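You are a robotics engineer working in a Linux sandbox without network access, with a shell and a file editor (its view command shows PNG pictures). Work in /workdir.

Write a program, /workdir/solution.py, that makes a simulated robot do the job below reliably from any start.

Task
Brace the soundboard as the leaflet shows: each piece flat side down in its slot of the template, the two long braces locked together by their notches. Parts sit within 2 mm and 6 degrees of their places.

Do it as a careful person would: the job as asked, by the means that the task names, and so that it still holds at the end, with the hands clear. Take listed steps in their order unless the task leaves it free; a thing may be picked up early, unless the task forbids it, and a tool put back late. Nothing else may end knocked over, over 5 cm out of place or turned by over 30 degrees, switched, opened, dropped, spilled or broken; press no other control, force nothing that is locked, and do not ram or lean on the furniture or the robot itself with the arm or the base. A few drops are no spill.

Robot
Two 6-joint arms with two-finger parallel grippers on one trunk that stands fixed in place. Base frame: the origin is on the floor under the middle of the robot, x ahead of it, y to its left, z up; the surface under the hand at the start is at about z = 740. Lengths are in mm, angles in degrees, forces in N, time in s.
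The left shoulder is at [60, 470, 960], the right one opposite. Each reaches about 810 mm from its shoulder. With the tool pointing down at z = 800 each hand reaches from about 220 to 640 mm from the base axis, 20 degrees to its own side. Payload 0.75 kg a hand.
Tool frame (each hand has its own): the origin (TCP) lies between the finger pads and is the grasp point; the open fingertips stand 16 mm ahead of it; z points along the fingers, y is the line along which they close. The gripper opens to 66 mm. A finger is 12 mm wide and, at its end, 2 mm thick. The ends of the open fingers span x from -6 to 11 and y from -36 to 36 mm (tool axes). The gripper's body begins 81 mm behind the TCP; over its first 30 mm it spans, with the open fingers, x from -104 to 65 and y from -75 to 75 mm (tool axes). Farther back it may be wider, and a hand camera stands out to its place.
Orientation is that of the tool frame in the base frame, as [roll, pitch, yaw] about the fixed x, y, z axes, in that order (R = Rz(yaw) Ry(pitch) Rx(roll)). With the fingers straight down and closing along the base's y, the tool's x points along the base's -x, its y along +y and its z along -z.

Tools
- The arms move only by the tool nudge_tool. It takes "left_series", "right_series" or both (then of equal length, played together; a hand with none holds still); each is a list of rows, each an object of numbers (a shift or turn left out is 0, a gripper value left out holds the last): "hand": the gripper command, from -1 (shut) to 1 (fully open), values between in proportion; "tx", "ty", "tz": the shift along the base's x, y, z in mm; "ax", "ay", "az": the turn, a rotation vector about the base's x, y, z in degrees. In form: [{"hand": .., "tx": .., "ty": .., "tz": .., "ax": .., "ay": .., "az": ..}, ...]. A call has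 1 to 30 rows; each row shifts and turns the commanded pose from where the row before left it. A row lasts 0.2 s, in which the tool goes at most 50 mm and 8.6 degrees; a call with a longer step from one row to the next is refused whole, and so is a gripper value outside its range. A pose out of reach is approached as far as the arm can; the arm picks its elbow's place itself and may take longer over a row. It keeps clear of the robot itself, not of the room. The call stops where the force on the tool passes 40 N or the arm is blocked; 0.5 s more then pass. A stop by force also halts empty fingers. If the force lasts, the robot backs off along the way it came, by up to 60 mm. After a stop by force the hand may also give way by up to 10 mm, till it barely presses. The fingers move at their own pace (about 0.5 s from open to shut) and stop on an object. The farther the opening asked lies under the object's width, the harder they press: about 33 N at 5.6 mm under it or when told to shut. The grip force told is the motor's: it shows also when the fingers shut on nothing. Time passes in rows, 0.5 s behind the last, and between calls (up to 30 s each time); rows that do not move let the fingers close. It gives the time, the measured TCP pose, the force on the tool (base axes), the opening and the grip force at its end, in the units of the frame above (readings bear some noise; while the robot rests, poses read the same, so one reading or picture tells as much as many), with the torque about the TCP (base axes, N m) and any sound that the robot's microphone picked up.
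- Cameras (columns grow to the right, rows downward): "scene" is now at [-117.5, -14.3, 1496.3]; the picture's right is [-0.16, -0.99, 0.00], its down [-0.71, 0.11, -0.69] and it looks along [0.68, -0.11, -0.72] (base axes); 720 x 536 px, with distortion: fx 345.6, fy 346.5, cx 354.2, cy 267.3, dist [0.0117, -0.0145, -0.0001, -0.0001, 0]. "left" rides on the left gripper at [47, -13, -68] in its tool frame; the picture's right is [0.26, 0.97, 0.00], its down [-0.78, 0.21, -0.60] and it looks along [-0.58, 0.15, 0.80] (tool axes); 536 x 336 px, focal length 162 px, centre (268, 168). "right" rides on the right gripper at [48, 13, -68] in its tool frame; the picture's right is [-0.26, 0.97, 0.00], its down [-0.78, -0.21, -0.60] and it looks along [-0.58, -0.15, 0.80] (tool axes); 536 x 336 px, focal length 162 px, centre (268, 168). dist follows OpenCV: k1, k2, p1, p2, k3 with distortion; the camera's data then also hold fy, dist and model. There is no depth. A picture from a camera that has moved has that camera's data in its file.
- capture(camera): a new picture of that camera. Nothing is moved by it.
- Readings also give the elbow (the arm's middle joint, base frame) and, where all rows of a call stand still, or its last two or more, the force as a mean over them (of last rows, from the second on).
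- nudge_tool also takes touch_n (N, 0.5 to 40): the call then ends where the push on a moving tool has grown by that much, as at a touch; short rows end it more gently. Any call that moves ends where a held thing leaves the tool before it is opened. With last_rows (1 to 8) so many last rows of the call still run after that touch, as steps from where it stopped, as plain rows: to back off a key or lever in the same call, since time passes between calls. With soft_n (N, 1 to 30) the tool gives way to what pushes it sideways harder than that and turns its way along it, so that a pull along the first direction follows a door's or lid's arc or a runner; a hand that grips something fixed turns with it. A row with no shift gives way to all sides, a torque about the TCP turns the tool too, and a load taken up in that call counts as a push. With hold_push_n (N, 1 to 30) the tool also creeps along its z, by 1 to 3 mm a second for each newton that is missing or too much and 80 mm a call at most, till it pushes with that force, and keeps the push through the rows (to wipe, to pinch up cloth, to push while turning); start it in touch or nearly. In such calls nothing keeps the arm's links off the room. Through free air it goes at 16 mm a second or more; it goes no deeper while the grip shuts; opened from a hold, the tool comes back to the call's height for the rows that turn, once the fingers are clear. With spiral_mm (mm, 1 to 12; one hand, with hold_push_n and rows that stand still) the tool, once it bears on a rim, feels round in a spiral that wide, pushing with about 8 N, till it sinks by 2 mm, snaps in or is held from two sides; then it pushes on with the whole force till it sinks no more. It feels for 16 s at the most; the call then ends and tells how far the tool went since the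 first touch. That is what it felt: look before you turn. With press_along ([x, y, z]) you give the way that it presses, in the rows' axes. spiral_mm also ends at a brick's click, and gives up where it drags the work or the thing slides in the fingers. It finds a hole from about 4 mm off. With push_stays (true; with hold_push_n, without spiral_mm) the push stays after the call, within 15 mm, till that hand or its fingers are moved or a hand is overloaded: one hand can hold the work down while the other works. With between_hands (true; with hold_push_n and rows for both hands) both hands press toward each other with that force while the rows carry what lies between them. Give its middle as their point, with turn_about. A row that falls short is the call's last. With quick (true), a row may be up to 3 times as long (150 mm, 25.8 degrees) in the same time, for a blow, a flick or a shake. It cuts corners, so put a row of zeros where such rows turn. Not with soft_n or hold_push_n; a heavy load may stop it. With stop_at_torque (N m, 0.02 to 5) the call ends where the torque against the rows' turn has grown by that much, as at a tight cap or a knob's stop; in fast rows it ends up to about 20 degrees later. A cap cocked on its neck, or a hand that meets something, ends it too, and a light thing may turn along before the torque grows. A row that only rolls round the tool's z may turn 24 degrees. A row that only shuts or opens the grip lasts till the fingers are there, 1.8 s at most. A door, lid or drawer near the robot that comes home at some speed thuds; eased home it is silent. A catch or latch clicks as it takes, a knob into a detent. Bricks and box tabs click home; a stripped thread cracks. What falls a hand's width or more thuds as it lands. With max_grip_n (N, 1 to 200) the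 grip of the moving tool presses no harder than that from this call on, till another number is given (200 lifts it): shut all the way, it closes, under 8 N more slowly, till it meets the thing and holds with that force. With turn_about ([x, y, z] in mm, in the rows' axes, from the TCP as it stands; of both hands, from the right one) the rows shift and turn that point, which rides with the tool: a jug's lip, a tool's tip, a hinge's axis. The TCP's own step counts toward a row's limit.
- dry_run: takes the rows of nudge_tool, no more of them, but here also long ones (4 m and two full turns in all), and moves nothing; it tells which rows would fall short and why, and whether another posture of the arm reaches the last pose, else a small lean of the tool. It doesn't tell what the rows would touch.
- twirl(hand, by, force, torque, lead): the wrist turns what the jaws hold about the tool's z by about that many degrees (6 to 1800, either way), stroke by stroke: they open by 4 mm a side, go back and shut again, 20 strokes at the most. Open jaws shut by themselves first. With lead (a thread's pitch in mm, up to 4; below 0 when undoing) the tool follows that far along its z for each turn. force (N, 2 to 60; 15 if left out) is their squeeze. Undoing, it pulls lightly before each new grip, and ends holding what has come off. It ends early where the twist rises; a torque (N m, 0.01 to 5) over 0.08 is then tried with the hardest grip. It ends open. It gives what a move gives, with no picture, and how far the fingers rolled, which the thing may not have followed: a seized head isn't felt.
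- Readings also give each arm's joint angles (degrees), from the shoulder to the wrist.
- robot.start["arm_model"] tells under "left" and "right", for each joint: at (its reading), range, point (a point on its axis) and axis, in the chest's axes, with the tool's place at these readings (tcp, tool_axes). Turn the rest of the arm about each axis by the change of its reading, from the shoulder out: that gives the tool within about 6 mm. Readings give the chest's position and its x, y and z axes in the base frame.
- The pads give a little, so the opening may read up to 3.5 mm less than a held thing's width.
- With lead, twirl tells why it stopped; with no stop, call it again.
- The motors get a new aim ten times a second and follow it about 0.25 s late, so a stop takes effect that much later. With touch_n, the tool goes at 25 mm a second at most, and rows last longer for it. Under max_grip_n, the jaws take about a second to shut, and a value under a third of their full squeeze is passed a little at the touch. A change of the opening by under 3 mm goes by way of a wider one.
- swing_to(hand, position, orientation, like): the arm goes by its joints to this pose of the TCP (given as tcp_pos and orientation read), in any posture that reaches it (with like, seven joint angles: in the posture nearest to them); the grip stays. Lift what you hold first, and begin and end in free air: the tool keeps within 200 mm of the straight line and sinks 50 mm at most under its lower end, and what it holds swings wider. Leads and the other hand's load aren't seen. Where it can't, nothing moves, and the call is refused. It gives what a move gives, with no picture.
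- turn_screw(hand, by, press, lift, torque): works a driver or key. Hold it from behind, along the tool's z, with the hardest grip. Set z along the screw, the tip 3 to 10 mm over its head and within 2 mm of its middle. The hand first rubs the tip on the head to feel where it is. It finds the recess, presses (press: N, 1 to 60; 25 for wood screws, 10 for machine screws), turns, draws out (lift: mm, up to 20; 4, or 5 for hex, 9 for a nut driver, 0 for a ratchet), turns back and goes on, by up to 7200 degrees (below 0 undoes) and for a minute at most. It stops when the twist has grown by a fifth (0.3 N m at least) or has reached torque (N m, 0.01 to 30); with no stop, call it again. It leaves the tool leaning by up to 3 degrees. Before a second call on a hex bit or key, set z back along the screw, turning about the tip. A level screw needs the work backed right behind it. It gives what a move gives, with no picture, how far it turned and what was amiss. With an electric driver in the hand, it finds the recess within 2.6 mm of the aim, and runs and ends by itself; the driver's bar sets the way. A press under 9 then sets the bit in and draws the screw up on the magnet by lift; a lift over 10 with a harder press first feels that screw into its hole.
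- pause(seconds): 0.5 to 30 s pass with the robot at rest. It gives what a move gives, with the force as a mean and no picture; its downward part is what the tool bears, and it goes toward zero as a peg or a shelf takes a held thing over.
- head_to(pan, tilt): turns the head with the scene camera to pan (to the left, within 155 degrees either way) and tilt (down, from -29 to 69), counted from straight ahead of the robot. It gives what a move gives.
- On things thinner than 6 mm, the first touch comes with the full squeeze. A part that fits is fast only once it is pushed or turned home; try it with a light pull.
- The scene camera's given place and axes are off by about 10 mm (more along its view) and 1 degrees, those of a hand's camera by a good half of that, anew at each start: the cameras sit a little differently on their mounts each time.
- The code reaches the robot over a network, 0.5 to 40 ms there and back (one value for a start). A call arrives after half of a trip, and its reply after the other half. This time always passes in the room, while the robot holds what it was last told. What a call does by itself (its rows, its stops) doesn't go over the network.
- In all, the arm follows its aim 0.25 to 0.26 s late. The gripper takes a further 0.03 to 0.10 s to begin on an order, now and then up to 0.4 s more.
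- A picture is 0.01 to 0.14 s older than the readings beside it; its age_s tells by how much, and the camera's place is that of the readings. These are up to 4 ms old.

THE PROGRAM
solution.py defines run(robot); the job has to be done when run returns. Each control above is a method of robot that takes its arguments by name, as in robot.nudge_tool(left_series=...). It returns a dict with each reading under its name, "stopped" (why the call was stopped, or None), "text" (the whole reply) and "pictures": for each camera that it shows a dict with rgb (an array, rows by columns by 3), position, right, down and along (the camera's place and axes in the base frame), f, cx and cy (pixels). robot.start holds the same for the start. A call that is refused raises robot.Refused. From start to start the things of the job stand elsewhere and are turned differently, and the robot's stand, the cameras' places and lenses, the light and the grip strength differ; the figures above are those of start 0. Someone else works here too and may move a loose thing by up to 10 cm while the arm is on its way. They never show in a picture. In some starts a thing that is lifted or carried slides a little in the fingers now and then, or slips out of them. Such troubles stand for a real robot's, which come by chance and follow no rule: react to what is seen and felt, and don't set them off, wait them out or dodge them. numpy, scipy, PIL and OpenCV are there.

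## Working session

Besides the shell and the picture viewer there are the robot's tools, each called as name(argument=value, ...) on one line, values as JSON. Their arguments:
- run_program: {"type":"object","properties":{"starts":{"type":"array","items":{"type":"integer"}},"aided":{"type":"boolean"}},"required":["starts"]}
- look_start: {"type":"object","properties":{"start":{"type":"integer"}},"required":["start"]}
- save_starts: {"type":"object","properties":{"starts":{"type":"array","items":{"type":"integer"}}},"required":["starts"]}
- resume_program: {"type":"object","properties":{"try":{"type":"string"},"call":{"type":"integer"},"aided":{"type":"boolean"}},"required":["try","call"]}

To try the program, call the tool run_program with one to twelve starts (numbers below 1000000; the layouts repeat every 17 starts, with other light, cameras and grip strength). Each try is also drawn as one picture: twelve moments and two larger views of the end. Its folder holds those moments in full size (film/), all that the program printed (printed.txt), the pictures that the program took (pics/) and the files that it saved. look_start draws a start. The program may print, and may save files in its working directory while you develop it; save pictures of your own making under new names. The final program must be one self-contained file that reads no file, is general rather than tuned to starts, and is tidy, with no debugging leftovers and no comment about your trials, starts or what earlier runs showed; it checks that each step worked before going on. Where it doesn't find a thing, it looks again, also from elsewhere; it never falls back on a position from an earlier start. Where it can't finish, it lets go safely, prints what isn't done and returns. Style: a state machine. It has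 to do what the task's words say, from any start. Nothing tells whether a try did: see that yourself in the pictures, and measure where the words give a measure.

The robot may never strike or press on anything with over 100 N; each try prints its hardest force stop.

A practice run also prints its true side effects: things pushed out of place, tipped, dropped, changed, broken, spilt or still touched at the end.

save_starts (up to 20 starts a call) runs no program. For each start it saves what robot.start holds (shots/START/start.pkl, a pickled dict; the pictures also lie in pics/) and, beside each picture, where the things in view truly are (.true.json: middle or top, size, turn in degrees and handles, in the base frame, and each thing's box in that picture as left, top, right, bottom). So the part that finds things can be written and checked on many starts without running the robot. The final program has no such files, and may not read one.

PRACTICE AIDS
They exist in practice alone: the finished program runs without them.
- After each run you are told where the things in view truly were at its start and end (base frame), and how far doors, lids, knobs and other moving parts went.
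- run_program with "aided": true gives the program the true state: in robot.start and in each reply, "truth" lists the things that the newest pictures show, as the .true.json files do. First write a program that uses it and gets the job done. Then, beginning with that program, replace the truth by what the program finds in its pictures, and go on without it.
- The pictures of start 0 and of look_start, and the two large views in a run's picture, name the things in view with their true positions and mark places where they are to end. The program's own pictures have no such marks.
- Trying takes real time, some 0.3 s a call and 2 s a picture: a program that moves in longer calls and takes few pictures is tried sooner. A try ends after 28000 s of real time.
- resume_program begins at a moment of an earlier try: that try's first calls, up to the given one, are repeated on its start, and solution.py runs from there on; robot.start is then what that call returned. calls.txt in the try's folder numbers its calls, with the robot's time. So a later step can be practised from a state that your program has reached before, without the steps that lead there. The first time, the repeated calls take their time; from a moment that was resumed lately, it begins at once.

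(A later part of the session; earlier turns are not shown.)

```bash
cd /workdir; cat src/l_job.py; cat src/g_arm.py
```

```text
# ----------------------------------------------------------------------------
# The job, as a state machine: each state does one step and names the next
# ----------------------------------------------------------------------------

MOST_EFFORT = 24
MOST_ATTEMPTS = 4
MOST_PRESSES = 2
MOST_MENDS = 4
GLANCES = ((0, 50), (-25, 45), (25, 45), (0, 35))


class Job:
    def __init__(self, robot):
        self.rig = Rig(robot)
        self.piece = self.move = self.touching = self.goal = None
        self.effort = self.attempts = self.presses = self.mends = 0
        self.shunned, self.lost = [], []

    def run(self):
        state = self.prepare
        while state:
            try:
                state = state()
            except (Trouble, np.linalg.LinAlgError) as trouble:
                print(f"Setback: {trouble}")
                self.effort += 1
                if isinstance(trouble, Lost) and self.piece in self.rig.standing():
                    self.forget(self.piece)
                state = self.recover if self.effort < MOST_EFFORT + 6 else None
        print("Not done: " + ", ".join(self.open_slots()) if self.open_slots() else "All pieces are in their slots.")

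    def open_slots(self):
        return [name for name in SLOTS if all(piece.slot != name for piece in self.rig.pieces)]

    def forget(self, piece):
        self.rig.pieces.remove(piece)
        self.lost.append(piece)

    def note(self, piece):
        self.rig.pieces.append(piece)
        piece.handled = piece.tumbled = any(lost.handled and lost.kind == piece.kind for lost in self.lost)

    def unexplained(self):
        places = self.rig.ground.places()
        for piece in self.rig.pieces:
            places = beside(piece, places)
        return places

    def missing(self):
        kinds = Counter(kind for kind, *_ in SLOTS.values()) - Counter(piece.kind for piece in self.rig.pieces)
        return list(kinds.elements())

    def take_stock(self):
        for piece in survey(self.rig.scene, self.missing(), self.unexplained()):
            if all(norm((piece.pose - lost.pose)[:2, 3]) > 12 for lost in self.lost):
                self.note(piece)

    def pinned(self):
        """Whether the piece is the notched brace, with the lapped one lying across it."""
        lapped = self.rig.long_brace("down")
        return (self.piece.shape.notch == "up" and lapped is not None
                and norm(apply(self.piece.pose - lapped.pose, (NOTCH_AT, 0, 0))) < 20)

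    def stays(self, piece, views):
        """Whether a piece still lies well in its slot; if not, it is the next to be seen to."""
        slot, piece.slot = piece.slot, None
        others, self.piece = self.piece, piece
        if seated(self.rig, piece, piece.pose, views, 5.5):
            piece.slot, self.piece = slot, others
            return True
        print(f"Setback: the {piece.kind} has left its slot")
        self.mends, self.presses = self.mends + 1, 0
        return False

    # The states

    def prepare(self):
        rig = self.rig
        if not rig.look_over_bench():
            pan, tilt = GLANCES[self.effort % len(GLANCES)]
            rig.call("head_to", pan=pan, tilt=tilt)
            raise Trouble("the template doesn't show")
        self.take_stock()
        for arm in rig.arms:
            rig.calibrate(arm)
        return self.survey

    def survey(self):
        self.piece = None
        self.rig.look_over_bench()
        self.take_stock()
        return self.choose if self.open_slots() else self.review

    def choose(self):
        """Of the pieces for the next slot, one that has been moved already, or else the handiest."""
        rig, slot = self.rig, self.open_slots()[0]
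        pieces = [piece for piece in rig.pieces if piece.kind == SLOTS[slot][0] and not piece.slot]
        if not pieces or (SLOTS[slot][0] in self.missing() and any(piece.handled for piece in self.lost)):
            return self.search
        pieces = [piece for piece in pieces if piece.handled] or pieces
        self.piece = min(pieces, key=lambda piece: Planner(rig, piece, slot).best()[0]) if pieces[1:] else pieces[0]
        return self.examine

    def search(self):
        kind, found = SLOTS[self.open_slots()[0]][0], list(heaps(self.unexplained()))
        if self.lost:
            found.sort(key=lambda places: np.linalg.norm(places - self.lost[-1].pose[:3, 3], axis=1).min())
        for places in found:
            x, y = np.linalg.eigh(np.cov(places[:, :2].T))[1][:, 1]
            piece = Piece(kind, flat_pose(*places.mean(0), np.arctan2(y, x) / DEG))
            if hunt(self.rig, piece, places):
                self.note(piece)
                self.piece, self.lost = piece, [lost for lost in self.lost if not lost.handled]
                return self.identify
        self.effort += 6
        raise Trouble(f"the {kind} isn't to be found")

    def examine(self):
        rig, piece = self.rig, self.piece
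        as_thought = not (piece.shape.thin or piece.tumbled) and examine(rig, piece)
        if not as_thought and not hunt(rig, piece, rig.ground.about(piece.pose[:3, 3], 28)):
            raise Lost(piece)
        return self.identify

    def identify(self):
        if self.piece.shape.notch and not any(piece.told_apart for piece in self.rig.pieces):
            tell_apart(self.rig, self.piece)
        return self.plan if self.piece.kind == SLOTS[self.open_slots()[0]][0] else self.choose

    def plan(self):
        self.effort += 1
        if self.effort > MOST_EFFORT or self.mends > MOST_MENDS:
            return self.finish
        planner = Planner(self.rig, self.piece, self.open_slots()[0], self.shunned)
        self.touching, self.move = planner.touching(), planner.best()[1]
        if self.touching and (self.presses < MOST_PRESSES or not self.move):
            return self.press
        if self.pinned():
            self.piece = self.rig.long_brace("down")
            self.piece.slot, self.move = None, Planner(self.rig, self.piece, self.piece.kind).aside()
        if not self.move:
            self.forget(self.piece)
            raise Trouble(f"no hand can bring the {self.piece.kind} to its slot")
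        return self.take

    def press(self):
        self.presses += 1
        self.goal = self.touching[0]
        press_home(self.rig, self.piece, *self.touching)
        return self.check

    def take(self):
        self.shunned.append(self.move.grip)
        take(self.rig, self.piece, self.move)
        self.shunned.pop()
        self.piece.handled, self.attempts, self.presses = True, 0, 0
        return self.carry

    def carry(self):
        self.goal = self.move.goal
        return {End.SLOT: self.insert, End.STOP: self.set_down, End.OTHER_HAND: self.hand_over}[self.move.end]

    def hand_over(self):
        self.move = hand_over(self.rig, self.move, self.open_slots()[0])
        return self.carry

    def set_down(self):
        set_down(self.rig, self.move)
        return self.survey

    def insert(self):
        self.attempts += 1
        Insertion(self.rig, self.move, self.attempts - 1).run()
        return self.check

    def check(self):
        rig, piece = self.rig, self.piece
        views = [rig.look(arm) for arm in rig.arms]
        if not seated(rig, piece, self.goal, views, 5.5 if self.presses else 3.5):
            print(f"Setback: the {piece.kind} isn't seated")
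            if piece.shape.thin and not self.presses:
                self.shunned.append(self.move.grip)
            if piece.shape.notch == "down":
                self.stays(rig.long_brace("up"), piece.views)
            return self.plan
        piece.slot, troubled = self.open_slots()[0], self.effort > 4
        self.effort, self.presses, self.shunned, self.lost = 0, 0, [], []
        return self.review if troubled else self.survey

    def review(self):
        """Make sure that nothing has been knocked out of its slot."""
        rig = self.rig
        views = [view for arm in rig.arms for view in rig.tour(arm, OVERVIEWS)]
        if not all(self.stays(piece, views) for slot in SLOTS for piece in rig.pieces if piece.slot == slot):
            return self.plan
        return self.survey if self.open_slots() else self.finish

    def recover(self):
        """Lift the hands off the work, and go on from what they hold."""
        rig = self.rig
        for arm in sorted(rig.arms, key=lambda arm: not arm.load):
            if arm.load and not arm.grips():
                arm.load.pose = arm.pose @ arm.hold
                self.forget(arm.load)
                arm.load = None
            if not arm.load and arm.reading("grasp_force") > 5:
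                arm.set_fingers(arm.opening + 7)
            if arm.pose[2, 3] < FLOOR_Z + 45:
                arm.rise(22)
            if not arm.load:
                arm.set_fingers(FULLY_OPEN)
        if any(arm.load for arm in rig.arms):
            again = self.move.end is End.SLOT and self.attempts < MOST_ATTEMPTS and self.effort < MOST_EFFORT
            return self.insert if again else self.put_aside
        if self.effort > MOST_EFFORT:
            return self.finish
        return self.survey if all(arm.fingertips for arm in rig.arms) else self.prepare

    def put_aside(self):
        """Set down a piece that doesn't go in from this grip; at worst, right where it is."""
        rig, arm = self.rig, self.move.grip.arm
        self.shunned.append(self.move.grip)
        move = self.move.end is not End.STOP and Planner(rig, self.piece, self.open_slots()[0], self.shunned).aside(self.move)
        if not move:
            pose, relief = arm.pose @ arm.hold, rig.relief()
            pose = flat_pose(*pose[:3, 3], yaw_of(pose))
            height = relief.over(relief.known, apply(pose, self.piece.shape.bulk)).min()
            move = self.move._replace(end=End.STOP, goal=raised(pose, -height))
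        self.move = move
        return self.set_down

    def finish(self):
        self.effort = max(self.effort, MOST_EFFORT + 1)
        for arm in self.rig.arms:
            self.rig.park(arm)
        return None


def run(robot):
    Job(robot).run()
# ----------------------------------------------------------------------------
# An arm. Its readings are off by a shift of its base, a turn of each joint and
# a slip of the camera's mount; these are learnt from views of the template.
# ----------------------------------------------------------------------------

ERROR_SIZE = np.r_[10, 10, 4, [3] * 6, [4] * 3, [0.6] * 3]
MODEL_SPREAD = spread_of(0.6, 0.6, 0.6, 0.17, 0.17, 0.17)
# A joint gives to a torque (N m a degree), and its friction (degrees) grows with the weight on it
STIFFNESS = np.array([1.4, 3.5, 3.5, 0.8, 1.2, 0.2])
FRICTION = np.array([0.28, 0.15, 0.28, 0.12, 0.13, 0.3])
ROW_SHIFT, ROW_TURN, MOST_ROWS = 45.0, 8.0, 30
SLIDING_FORCES = (1.5, 2.5, 3.5, 4.5, 6, 7.5, 9, 11)
FULLY_OPEN = 66.0
DOWN, NO_FORCE = np.array([0, 0, -1.0]), np.zeros(3)


class Trouble(Exception):
    """A step didn't work."""


class Arm:
    def __init__(self, rig, side):
        self.rig, self.side = rig, side
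        self.error, self.doubt = np.zeros(15), np.diag(ERROR_SIZE ** 2)
        self.sightings, self.fingertips = [], None
        self.correction = np.eye(4)
        self.load = self.hold = self.span = None
        self.trims, self.ways = np.zeros((2, 6)), np.zeros(6)
        self.pushing, self.contact = None, FINGERTIP
        self.command = self.read_pose

    def reading(self, name):
        return self.rig.reading[f"{self.side}_{name}"]

    @property
    def opening(self):
        return self.reading("opening")

    @property
    def read_pose(self):
        rotation = Rotation.from_euler("xyz", self.reading("orientation"), degrees=True).as_matrix()
        return frame(rotation, self.reading("tcp_pos"))

    @property
    def q(self):
        rounded, exact = np.delete(self.reading("joint angles"), 2), joints_for(self.side, self.read_pose)
        return exact if exact is not None and abs(exact - rounded).max() < 1 else rounded

    def tool_at(self, q, error=None):
        error = self.error if error is None else error
        return shift(*error[:3]) @ forward(self.side, q + error[3:9])

    def mount(self, error=None):
        return MOUNT[self.side] @ twist((self.error if error is None else error)[9:])

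    def camera_at(self, q, error=None):
        return self.tool_at(q, error) @ self.mount(error)

    @property
    def pose(self):
        """Where the tool truly is."""
        return self.correction @ self.tool_at(self.q)

    def solve(self, pose):
        """The readings with which the tool truly stands at this pose, and the room that this leaves the joints."""
        q = joints_for(self.side, shift(*-self.error[:3]) @ inverse(self.correction) @ pose)
        if q is None:
            return None, -np.inf
        q = q - self.error[3:9]
        return q, min(2 * (JOINT_MAX[1] - q[1]), 0.5 * (JOINT_MAX[5] - 8 - abs(q[5])), 100 - abs(q[0]),
                      0.5 * (q[2] - 26), 160 - q[2], 75 - abs(q[3]), q[4] - 10, 122 - q[4])

    def joints(self, pose, margin=0.0):
        q, room = self.solve(pose)
        return q if room > margin else None

    def lifted(self, q, height):
        """The readings with the tool that much higher; a stretched arm draws in for it."""
        pose = forward(self.side, q)
        wrist = pose[:3, 3] - HAND * pose[:3, 2] - shoulder(self.side)
        reach = max(norm(wrist), 585.0)
        inward = min(1.0, np.sqrt(max(reach ** 2 - (wrist[2] + height) ** 2, 0)) / norm(wrist[:2])) - 1
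        return joints_for(self.side, shift(*inward * wrist[:2], height) @ pose)

    def camera_spread(self):
        q = self.q
        camera = self.camera_at(q)
        slope = jacobian(lambda error: offset(camera, self.camera_at(q, error)), self.error)[1]
        return 2 * (slope @ self.doubt @ slope.T + MODEL_SPREAD)

    def learn(self, view):
        """Take a view that the template has located into the model of the arm's errors."""
        if (np.sqrt(np.diag(view.spread)) < [0.7, 0.7, 0.7, 0.2, 0.2, 0.2]).all():
            weights = np.linalg.cholesky(np.linalg.inv(view.spread + MODEL_SPREAD)).T
            apart = [sighting for sighting in self.sightings if abs(sighting[0] - view.q).max() > 4]
            self.sightings = apart + [(view.q, view.pose, weights)]
            self.refit()

    def refit(self):
        def misses(error):
            parts = [weights @ offset(seen, self.camera_at(q, error)) for q, seen, weights in self.sightings]
            if self.fingertips:
                view, points, pixels, normals = self.fingertips
                parts.append(((view.project(points, self.mount(error)) - pixels) * normals).sum(1) / 0.6)
            return np.concatenate(parts)

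        prior = np.diag(ERROR_SIZE ** -2.0)
        for rounds in range(3 if len(self.sightings) < 8 else 1):
            value, slope = jacobian(misses, self.error)
            weight = 1 / (1 + (value / 3) ** 2) if rounds or len(self.sightings) >= 8 else np.ones(len(value))
            self.doubt = np.linalg.inv((slope.T * weight) @ slope + prior)
            self.error = self.error - self.doubt @ (slope.T @ (weight * value) + prior @ self.error)

    def find_fingertips(self, views):
        """Learn the camera's mount from the fingertips, which stand still while the background changes."""
        view = copy.copy(views[0])
        view.rgb = np.percentile([each.rgb for each in views], 80, axis=0).astype(np.float32)
        for reach in (8, 5, 3, 2):
            view.pose = self.mount()
            edges = fingertip_edges(view, self.opening, reach)
            if edges:
                self.fingertips = (view, *edges)
                self.refit()

    def adopt(self, view):
        """Trust this view of the arm's own camera over the model, while the arm stays near."""
        self.correction = view.pose @ inverse(self.camera_at(view.q))

    def parts(self):
        pose = self.pose
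        return ([apply(pose, part) for part in finger_parts(self.opening) + body_parts(self.side)]
                + [part + self.error[:3] for part in arm_parts(self.side, self.q + self.error[3:9])])

    def grips(self):
        return abs(self.opening - self.span + 1.2) < 2.8

    def points(self):
        """Points all over the hand and its load, in the tool's frame."""
        points = hand_points(self.side, self.opening)
        return np.vstack([points, apply(self.hold, self.load.shape.bulk)]) if self.load else points

    def solid(self, stations=()):
        """Points to keep away from: all over the arm and the hand, also at the poses that it is about to take."""
        limbs = [filled(part, (12, 4, 4)) for part in self.parts()[-2:]]
        return cKDTree(np.vstack([apply(pose, self.points()) for pose in (self.pose, *stations)] + limbs))

    # Moving

    def lead(self, q, ways):
        """How far the joints' aims must lie from these readings, to reach them going these ways."""
        top, elbow, wrist, tool = (link[:3, 3] for link in links(self.side, q))
        out, weight = turn("z", SIDE[self.side] * q[0])[:3, 0], 0.8 * wrist + 0.2 * tool
        sag = np.array([0, (weight - top) @ out / 392, (weight - elbow) @ out / 520, 0, (tool - wrist) @ out / 700, 0])
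        return ways * (FRICTION + 0.55 * abs(sag)) - sag + (self.trims * [ways < 0, ways > 0]).sum(0)

    def loaded(self, q, force):
        """How far the joints' aims must lead for the point of contact to push with this force."""
        slope = jacobian(lambda angles: apply(forward(self.side, angles), self.contact), q)[1]
        return slope.T @ force / 1000 / DEG / STIFFNESS

    def aimed(self, aim):
        return forward(self.side, np.clip(aim, JOINT_MIN + [0, 0, 10, 0, 0, 0.5], JOINT_MAX - 0.2))

    def swing(self, q):
        """Go by the joints to these readings; this also fixes the commanded pose anew."""
        self.ways, self.pushing = np.sign(q - self.q) * (abs(q - self.q) > 0.03), None
        aim = q + self.lead(q, self.ways)
        command = self.aimed(aim)
        stopped = self.rig.call("swing_to", hand=self.side, position=command[:3, 3].tolist(),
                                orientation=Rotation.from_matrix(command[:3, :3]).as_euler("xyz", True).tolist(),
                                like=np.insert(aim, 2, 0).tolist())
        self.command = self.read_pose if stopped else command
        if stopped:
            raise Trouble(f"the {self.side} arm {stopped}")

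    def play(self, commands):
        """Command these poses row by row."""
        rows, last = [], self.command
        for command in commands:
            step = difference(last, command)
            count = int(np.ceil(max(norm(step[:3]) / ROW_SHIFT, norm(step[3:]) / ROW_TURN, 1)))
            rows += [dict(zip(("tx", "ty", "tz", "ax", "ay", "az"), map(float, step / count)))] * count
            last = command
        for done in range(0, len(rows), MOST_ROWS):
            stopped = self.rig.call("nudge_tool", **{f"{self.side}_series": rows[done:done + MOST_ROWS]})
            if stopped:
                self.swing(self.q)
                raise Trouble(f"the {self.side} arm {stopped}")
        self.command = last

    def follow(self, path, forces=None):
        """Go on from the first of these readings; with forces, the shoulder bears down unless the path clearly rises."""
        commands = []
        for i in range(1, len(path)):
            ahead = path[min(i + 2, len(path) - 1)] - path[max(i - 2, 0)]
            self.ways = np.where(abs(ahead) > 0.03, np.sign(ahead), self.ways)
            if forces and ahead[1] > -0.6:
                self.ways[1] = 1
            push = self.loaded(path[i], forces[i]) if forces else 0
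            commands.append(self.aimed(path[i] + self.lead(path[i], self.ways) + push))
        self.play(commands + commands[-1:])

    def move(self, path):
        self.ways, self.pushing, self.contact = np.zeros(6), None, FINGERTIP
        self.follow([self.q, *path])
        if abs(path[-1] - self.q).max() > 2:
            self.swing(path[-1])

    def line(self, pose, pace):
        """Joint readings along the straight way to a pose, pace mm to a row."""
        start = self.pose
        step = difference(start, pose)
        count = int(np.ceil(max(norm(step[:3]), 3 * norm(step[3:])) / pace)) + 1
        path = [self.joints(moved(start, step * part), -6) for part in eased(count)]
        if any(q is None for q in path):
            raise Trouble(f"the {self.side} arm can't reach there")
        return path

    def glide(self, pose, pace=8.0, within=None, tries=5):
        """Go straight to a pose; with within, correct till the fingertips are that near."""
        path = self.line(pose, pace)
        self.move(path)
        for _ in range(tries if within else 0):
            miss = difference(self.pose @ shift(*FINGERTIP), pose @ shift(*FINGERTIP))
            if norm(miss[:3]) < within and norm(miss[3:]) < 0.5 * within:
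                break
            self.swing(path[-1])
            self.trims = np.clip(self.trims + 0.3 * (path[-1] - self.q) * [self.ways < 0, self.ways > 0], -0.25, 0.25)

    def rise(self, height):
        self.move([self.lifted(self.q, height * part) for part in eased(int(height / 3.5) + 1)])

    def press(self, stations):
        """Go through stations of (pose, force, rows) in touch with the work, pushing with those forces."""
        pose, force = self.pushing or (self.pose, NO_FORCE)
        path, forces = [self.joints(pose, -20)], [force]
        self.ways = self.ways * bool(self.pushing)
        for next_pose, next_force, rows in stations:
            for part in np.arange(1, rows + 1) / rows:
                path.append(self.joints(moved(pose, part * difference(pose, next_pose)), -6))
                forces.append(force + part * (next_force - force))
            pose, force = next_pose, np.asarray(next_force, float)
        if any(q is None for q in path):
            raise Trouble(f"the {self.side} arm can't reach there")
        self.follow(path, forces)
        self.pushing = pose, force

    def slid(self, tool, step):
        """The pose with the fingertips a step aside. The wrist, which has the least friction, takes them in or out."""
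        wrist = apply(tool, (0, 0, -HAND))
        out, lever = unit((wrist - shoulder(self.side)) * [1, 1, 0]), apply(tool, FINGERTIP) - wrist
        outward = (step @ out) * out
        rise = -(outward @ lever) / lever[2]
        swivel = twist(np.r_[wrist, np.cross(lever, outward - rise * DOWN) / (lever @ lever) / DEG]) @ shift(*-wrist)
        return shift(*step - outward + max(rise, 0) * DOWN) @ swivel @ tool

    def slide(self, tool, step, way, force, done=lambda: False):
        """Push on one way, harder and harder, till the point of contact is a step from its place at a pose or meets a
        wall about there. Gives the force that keeps it there."""
        for more in SLIDING_FORCES:
            self.press([(self.slid(tool, step), force + more * way, 3 if more > 2 else 5)])
            if (step - self.astray(tool)) @ way < 0.2 * more - 0.3 or done():
                break
        debug("slid %.1f" % more, self.rig, self, getattr(self, "goal", tool) if self.load else tool)
        return force + np.clip(more - 3.5, 0, 4) * way

    def ease(self, force=DOWN):
        """Stop pushing, but for a light force; friction keeps the joints where they are."""
        self.ways, self.pushing = np.zeros(6), None
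        self.follow([self.q] * 2, [force] * 2)

    def astray(self, tool):
        """How far the point of contact is from its place at this pose."""
        return apply(self.pose, self.contact) - apply(tool, self.contact)

    def set_fingers(self, opening):
        row = {"hand": float(np.clip(2 * opening / FULLY_OPEN - 1, -1, 1))}
        self.rig.call("nudge_tool", **{f"{self.side}_series": [row, {"tx": 0}, {"tx": 0}]})


def eased(count):
    """The shares of a way after each of so many rows, slow at both ends."""
    time = np.arange(1, count + 1) / count
    return time - 0.8 * np.sin(2 * np.pi * time) / (2 * np.pi)


def tool_pose(tip, heading, pitch=0.0, lean=0.0):
    """The tool with its fingertips at tip. Its camera looks toward heading, where pitch turns the fingers too;
    lean turns them to the left of that."""
    return flat_pose(*tip, heading) @ turn("x", lean) @ turn("y", -pitch) @ POINTING_DOWN @ shift(*-FINGERTIP)
```

```bash
cd /workdir; cat src/j_plan.py
```

```text
# ----------------------------------------------------------------------------
# Choosing a hand and a grip. What one grip can't carry to its slot is set down
# on the way, where either hand can take it again.
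# ----------------------------------------------------------------------------

TAKING_GAP, NARROW_GAP, LEAVING_GAP = 13.0, 8.0, 5.0
DIP, THIN_DIP = 3.0, 12.0
RELAY_COST = 3.0
MEETING_HEIGHT = 860.0
PITCHES = (-24, -12, 0, 10, 20, 28, 35, 41, 46, 50)
# Where the arm can't reach with a small piece upright, it lets it go leaning, and the piece falls back by itself
LAST_LEANS = (0, 13.5, 17, 20, 23, 26, 29, 32)

# The tool's pose in the piece's frame before the fingers close, their opening, and their lean against the piece
Approach = namedtuple("Approach", "tool opening lean")
# Where a move ends, the piece's pose there, and the lean that it is let go with
End = Enum("End", "SLOT STOP OTHER_HAND")
Move = namedtuple("Move", "grip approach end goal lean")
# A spot on a piece's top, and the tool's pose with its shut fingertips there, both in the piece's frame
Touch = namedtuple("Touch", "spot tool")


class Grip:
    """How a hand holds a piece, by its sides or by its ends: the tool's pose in the piece's frame.
    A low grip reaches down to the piece's foot; only a thin piece can be put in its slot from one."""

    def __init__(self, arm, shape, along, heading, pitch, low=False):
        self.arm, self.shape, self.along, self.heading, self.pitch = arm, shape, along, heading, pitch
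        self.by_ends, self.low, self.last_lean = heading % 180 > 0, low or shape.thin, 0
        self.span, self.finishes = shape.length if self.by_ends else shape.width, not low
        self.may_skew = shape.small and not self.by_ends and (low or pitch < 30)
        self.tip = np.array([along, 3 * np.sin(heading * DEG), (1.2 if self.low else 5.5) + 5 * abs(np.sin(pitch * DEG))])
        self.pose = tool_pose(self.tip, heading, pitch)
        handy = 0.5 * shape.length if shape.thin or low else 0.2 * shape.length - 3.5
        self.cost = ((pitch - 8) / 28) ** 2 + (along / handy) ** 2 + low + self.by_ends

    def leans(self, roll):
        """The leans against a piece with this roll that the fingers may come with."""
        if self.shape.thin and abs(roll) > 25:
            return -0.45 * roll, -0.6 * roll
        if self.low:
            return (0, -0.5 * roll, -roll) if self.shape.fallen and not self.by_ends else (0,)
        return 0, -10, 10, -18, 18, -25, 25, -31, 31

    def approach(self, skew, lean, gap):
        """A piece may be taken askew: the closing fingers bring it into line."""
        deeper = shift(z=-self.shape.thin * self.span / 2 * abs(np.tan(lean * DEG)))
        tool = deeper @ shift(*self.tip) @ turn("z", skew) @ turn("x", lean) @ shift(*-self.tip) @ self.pose
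        return Approach(tool, round((self.span + 17 * abs(np.sin(skew * DEG))) / np.cos(skew * DEG) + gap), lean)


class EdgeGrip(Grip):
    """A thin piece that leans steeply is held by its faces at the upper edge, and later left to fall flat."""

    def __init__(self, arm, shape, along, heading, pitch, side):
        super().__init__(arm, shape, along, heading, pitch, True)
        self.span, self.last_lean = shape.height, 55 * side
        self.tip = np.array([along, side * (shape.width / 2 - 7), shape.height / 2])
        self.pose = shift(*self.tip) @ turn("x", -90 * side) @ tool_pose((0, 0, 0), heading, pitch)

    def leans(self, roll):
        return np.sign(roll) * np.array([0, 10, 18])


class TurningGrip(Grip):
    """A fallen piece is held by its ends, with the fingers pointing toward its flat side, to be turned upright."""

    def __init__(self, arm, shape, heading, pitch):
        super().__init__(arm, shape, 0, heading, pitch, True)
        self.tip[1], self.finishes, self.cost = 2 - shape.width / 2, True, 0
        self.pose = tool_pose(self.tip, heading, pitch)


class PassingGrip(Grip):
    """A long fallen piece is held by its top and its flat side, for the other hand to take it by its sides."""

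    def __init__(self, arm, shape, along, heading, pitch):
        super().__init__(arm, shape, along, heading, pitch, True)
        self.finishes = True


def grips_for(arm, shape, roll):
    if shape.on_side and not shape.small:
        alongs = (48, 66, 85) if shape.upright.notch else (shape.upright.profile[2, 0] - 7) * np.array([-1, 1])
        return [PassingGrip(arm, shape, *way) for way in product(shape.way * np.array(alongs), (0, 180), PITCHES)]
    if shape.on_side:
        return ([Grip(arm, shape, *way, True) for way in product((-4, 4), (0, 180), PITCHES)]
                + [TurningGrip(arm, shape, 180 + 90 * sign, sign * pitch) for sign in (1, -1) for pitch in (28, 32, 36, 41)])
    alongs = ((-40, -20, 0) if shape.notch else (-8, 0, 8) if shape.small
              else (-30, -20, -10, 0, 10, 20, 30) if shape.thin else (-24, -12, 0, 12, 24))
    grips = [Grip(arm, shape, *way) for way in product(alongs, (0, 180), PITCHES)]
    if shape.small:
        grips += [Grip(arm, shape, *way, True) for way in product((-16, -8, 0, 8, 16), (0, 180), PITCHES[5:])]
        grips += [Grip(arm, shape, 0, *way, True) for way in product((90, 270), PITCHES[4:])]
    if shape.thin and abs(roll) > 36:
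        grips += [EdgeGrip(arm, shape, *way, np.sign(roll)) for way in product(alongs, (0, 180), PITCHES[:6])]
    return grips


def roll_of(pose):
    return np.arcsin(pose[2, 1]) / DEG


def low_corner(shape, lean, pitch):
    return np.array([np.sign(pitch) * shape.length / 2, -np.sign(lean) * shape.width / 2, 0])


def tipped(shape, lean=0.0, pitch=0.0):
    """A piece tipped onto the edge or the corner that the two turns bring down."""
    corner = low_corner(shape, lean, pitch)
    return shift(*corner) @ turn("x", lean) @ turn("y", pitch) @ shift(*-corner)


def misfit(shape, pose, goal):
    """How far a piece's lower corners are off their places along and across, their heights, lowest first, and its roll."""
    corners, local = shape.corners[::2], inverse(goal) @ pose
    miss = apply(local, corners) - corners
    return *abs(miss[:, :2]).max(0), np.sort(miss[:, 2]), abs(roll_of(local))


def dips(shape, tool, last_lean):
    """The leans and pitches that bring one corner of a held piece down first."""
    lean = 8.0 if shape.notch == "down" else np.arctan((2.0 if shape.thin else 1.3) / (shape.width - 1.6)) / DEG
    leans = [np.sign(last_lean) * max(lean, abs(last_lean))] if last_lean else [lean, -lean]
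    if shape.thin:
        levers = [(end, shape.length / 2 - end * apply(tool, FINGERTIP)[0]) for end in (1, -1)]
        pitches = [end * np.arcsin(THIN_DIP / lever) / DEG for end, lever in levers if lever > 0.33 * shape.length]
    else:
        pitches = [0] if shape.notch == "down" else np.array([DIP, -DIP]) / shape.length / DEG
    return [(lean, pitch) for lean in leans for pitch in pitches]


class Planner:
    """Finds the cheapest next move of a piece toward a slot; shunned are grips that have failed."""

    def __init__(self, rig, piece, slot, shunned=()):
        self.rig, self.piece = rig, piece
        self.shape = shape = piece.shape
        self.relief = rig.relief(piece)
        self.grips = [grip for arm in rig.arms for grip in grips_for(arm, shape, roll_of(piece.pose))]
        for grip, failed in product(self.grips, shunned):
            if failed.arm is grip.arm and abs(failed.along - grip.along) < 11:
                grip.cost += 1 + (failed.pitch == grip.pitch)
        self.goals = [rig.template.slot(slot) @ turn("z", yaw) for yaw in ((0,) if shape.notch else (0, 180))]
        self.end, ending = ((End.OTHER_HAND, self.holding_out) if shape.on_side and not shape.small
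                            else (End.STOP, self.tipping_over) if shape.fallen else (End.SLOT, self.inserting))
        self.ends = {grip: ending(grip) if grip.finishes else (np.inf, None, 0) for grip in self.grips}

    def awkwardness(self, arm, tool, opening, slack=0.5):
        """The cost of a pose of the tool; the fingertips may be planned into what is known by the slack."""
        room, relief = arm.solve(tool)[1], self.relief
        if room < 1:
            return np.inf
        fingers, wider = (apply(tool, finger_points(opening + more)) for more in (0, 6))
        over_body = relief.over(relief.near, apply(tool, body_points(arm.side))).min()
        if relief.over(relief.known, fingers).min() < -slack or over_body < 5:
            return np.inf
        crowded = (relief.over(relief.likely, fingers) < -0.5).sum() + 0.5 * (relief.over(relief.likely, wider) < -0.5).sum()
        return 6 / room + 8 / over_body + (0.08 if self.shape.thin else 0.02) * crowded

    def taking(self, grip, pose, square=False):
        """The least cost of taking the piece at a pose, and the approach for it."""
        shape, roll = self.shape, roll_of(pose)
        slotted = FLOOR_Z - 1.5 < pose[2, 3] < FLOOR_Z + SLOT_DEPTH - 0.5 or abs(roll) > 8
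        skews = (0, -15, 15, -30, 30, -45, 45) if grip.may_skew and not (square or slotted) else (0,)
        leans = (0,) if square else grip.leans(roll)
        best = np.inf, None
        slants = {lean: abs(lean) / 10 if shape.thin else np.hypot(lean, lean + roll * (not grip.by_ends)) / 14 for lean in leans}
        for cost, skew, lean, gap in sorted(((abs(skew) / 25 + slants[lean]) ** 2 + extra, skew, lean, gap) for skew in skews
                                            for lean in leans for gap, extra in ((TAKING_GAP, 0), (NARROW_GAP, 2))):
            if cost < best[0]:
                approach = grip.approach(skew, lean, gap)
                slack = (shape.height - 2.2 if shape.thin else 0.5 + 0.1 * abs(roll)) + 0.15 * abs(lean)
                cost += self.awkwardness(grip.arm, pose @ approach.tool, approach.opening, slack)
                best = min(best, (cost, approach), key=first)
        return best

    def inserting(self, grip):
        """The least cost of putting the piece in its slot, the goal, and the lean that it takes."""
        shape, best = self.shape, (np.inf, None, 0)
        for lean in np.outer(LAST_LEANS, (1, -1)).flat if shape.small else (0,):
            for goal in self.goals:
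                for way in dips(shape, grip.pose, 0) if shape.thin else [(lean, 0)]:
                    cost = (max(abs(lean) - 9, 0) / 6) ** 2 + (way[1] / 20) ** 2
                    if cost < best[0]:
                        cost += self.awkwardness(grip.arm, goal @ tipped(shape, *way) @ grip.pose, grip.span + LEAVING_GAP)
                        best = min(best, (cost, goal, lean), key=first)
        return best

    def tipping_over(self, grip):
        """The least cost of tipping a fallen piece onto its next face, its pose before that, and the lean."""
        goals = [place @ inverse(self.shape.standing_at) for place in self.resting_places]
        return min([(np.inf, None, 0)] + [
            (((90 - abs(lean)) / 20) ** 2 + self.awkwardness(grip.arm, goal @ tipped(self.shape, lean) @ grip.pose, grip.span + LEAVING_GAP),
             goal, lean) for goal in goals for lean in self.shape.tipping_leans], key=first)

    def holding_out(self, grip):
        """The least cost of holding a fallen piece out between the arms, half turned, its pose there, and no lean."""
        goals = [flat_pose(x, 0, MEETING_HEIGHT, 90 - 90 * SIDE[grip.arm.side]) @ turn("x", 45) for x in (400, 350, 450)]
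        return min(((self.awkwardness(grip.arm, goal @ grip.pose, grip.span), goal, 0) for goal in goals), key=first)

    @cached_property
    def resting_places(self):
        """Poses on the bench before the board, or on the template, where the piece would lie flat."""
        shape, ground, places = self.shape, self.rig.ground, []
        for x, y, yaw in product(range(-200, 121, 40), (-190, -120, -90, -60), range(0, shape.yaws, 45)):
            pose = self.rig.template.pose @ flat_pose(x, y, 0, yaw)
            cells = ground.cells(apply(pose, shape.bulk * (1 + 5 / shape.high)))
            heights = self.relief.likely[cells] - SLOT_DEPTH * ground.slots[cells]
            top = heights.max()
            if (top in (BENCH_Z, FLOOR_Z + SLOT_DEPTH) and ground.bench[cells].all()
                    and (heights == top).mean() > (0.75 if shape.thin else 0.99)):
                places.append(raised(pose, top - FLOOR_Z))
        return places

    def stops(self, takes):
        """The moves to a resting place with one of these (cost, grip, approach), and their costs as far as the slot."""
        onward = [grip for grip in self.grips if self.ends[grip][0] < np.inf]
        for place in self.resting_places:
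            rest = min((grip.cost + self.ends[grip][0] + self.taking(grip, place, True)[0] for grip in onward), default=np.inf)
            for (cost, grip, approach), yaw in product(takes if rest < np.inf else [], range(0, 360, self.shape.yaws)):
                goal = place @ turn("z", yaw)
                tool = goal @ tipped(self.shape, grip.last_lean) @ grip.pose
                cost += RELAY_COST + rest + self.awkwardness(grip.arm, tool, grip.span + LEAVING_GAP)
                yield cost, Move(grip, approach, End.STOP, goal, grip.last_lean)

    def takes(self):
        """The ways to take the piece where it lies: cost, grip and approach."""
        ways = [(grip, *self.taking(grip, self.piece.pose)) for grip in self.grips]
        return [(cost + grip.cost, grip, approach) for grip, cost, approach in ways if cost < np.inf]

    def takes_from(self, giver):
        """The ways to take the piece out of this hand."""
        hand, ways = cKDTree(apply(giver.pose, hand_points(giver.side, giver.opening + TAKING_GAP))), []
        for grip in self.grips:
            approach = grip.approach(0, 0, TAKING_GAP + 4)
            tool = self.piece.pose @ approach.tool
            cost = np.inf if grip.arm is giver else grip.cost + self.awkwardness(grip.arm, tool, approach.opening)
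            apart = cost < np.inf and hand.query(apply(tool, hand_points(grip.arm.side, approach.opening)))[0].min()
            if apart > 16:
                ways.append((cost + 80 / apart, grip, approach))
        return ways

    def best(self, giver=None):
        """The cost and the move, or None for it."""
        takes, moves = self.takes_from(giver) if giver else self.takes(), [(np.inf, None)]
        moves += [(cost + self.ends[grip][0], Move(grip, approach, self.end, *self.ends[grip][1:]))
                  for cost, grip, approach in takes if not (self.shape.thin and approach.lean)]
        if min(map(first, moves)) > RELAY_COST + min(map(first, takes), default=np.inf):
            moves += self.stops(takes)
        return min(moves, key=first)

    def touching(self):
        """For a piece that is nearly in its slot: its goal, a hand and a touch to press it home with; else None."""
        shape, pose, ways = self.shape, self.piece.pose, [(np.inf, None)]
        goal = min(self.goals, key=lambda goal: misfit(shape, pose, goal)[0])
        along, across, heights, roll = misfit(shape, pose, goal)
        if shape.fallen or along > 6 or across > 4.5 or heights[0] > (1.5 if shape.thin else 4) or roll > 29:
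            return None
        x = 0.2 * shape.length * np.clip(pose[2, 0] * shape.length / 2, -1, 1)
        if shape.notch:
            x = NOTCH_AT if shape.notch == "down" else x * (abs(x - NOTCH_AT) > 14)
        spot = np.array([x, 0, shape.top(x)])
        for arm in self.rig.arms:
            bearing = np.arctan2(*(apply(pose, spot) - shoulder(arm.side))[1::-1]) / DEG
            for pitch in (10, 18, 26, 34, 42):
                tool = tool_pose(apply(pose, spot), bearing, pitch) @ shift(-TIP_HALF_WIDTH)
                cost = (pitch / 20) ** 2 + self.awkwardness(arm, tool, 0)
                ways.append((cost, (goal, arm, Touch(spot, inverse(pose) @ tool))))
        return min(ways, key=first)[1]

    def aside(self, move=None):
        """The move that sets the piece down, from the grip of the move that is under way if there is one; or None."""
        takes = [(0, move.grip, move.approach)] if move else self.takes()
        return min([(np.inf, None), *self.stops(takes)], key=first)[1]

    def steadying(self, arm, stations):
        """A grip near an end of the piece, and the approach, clear of the other hand at these poses; or None."""
        other, ways = self.rig.other(arm).solid(stations), [(np.inf, None)]
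        for way in product((-135, -120, -105, 105, 120, 135), (0, 180), range(-32, 44, 3)):
            grip = Grip(arm, self.shape, *way, True)
            approach = grip.approach(0, 0, TAKING_GAP)
            tool = self.piece.pose @ approach.tool
            cost = grip.cost + self.awkwardness(arm, tool, approach.opening, SLOT_DEPTH)
            if cost < np.inf:
                apart = other.query(np.vstack([apply(raised(tool, height), arm.points()) for height in (0, 30)]))[0].min()
                if apart > HANDS_APART - 4:
                    ways.append((cost + 80 / apart + 20 / self.shape.top(grip.along), (grip, approach)))
        return min(ways, key=first)[1]
```

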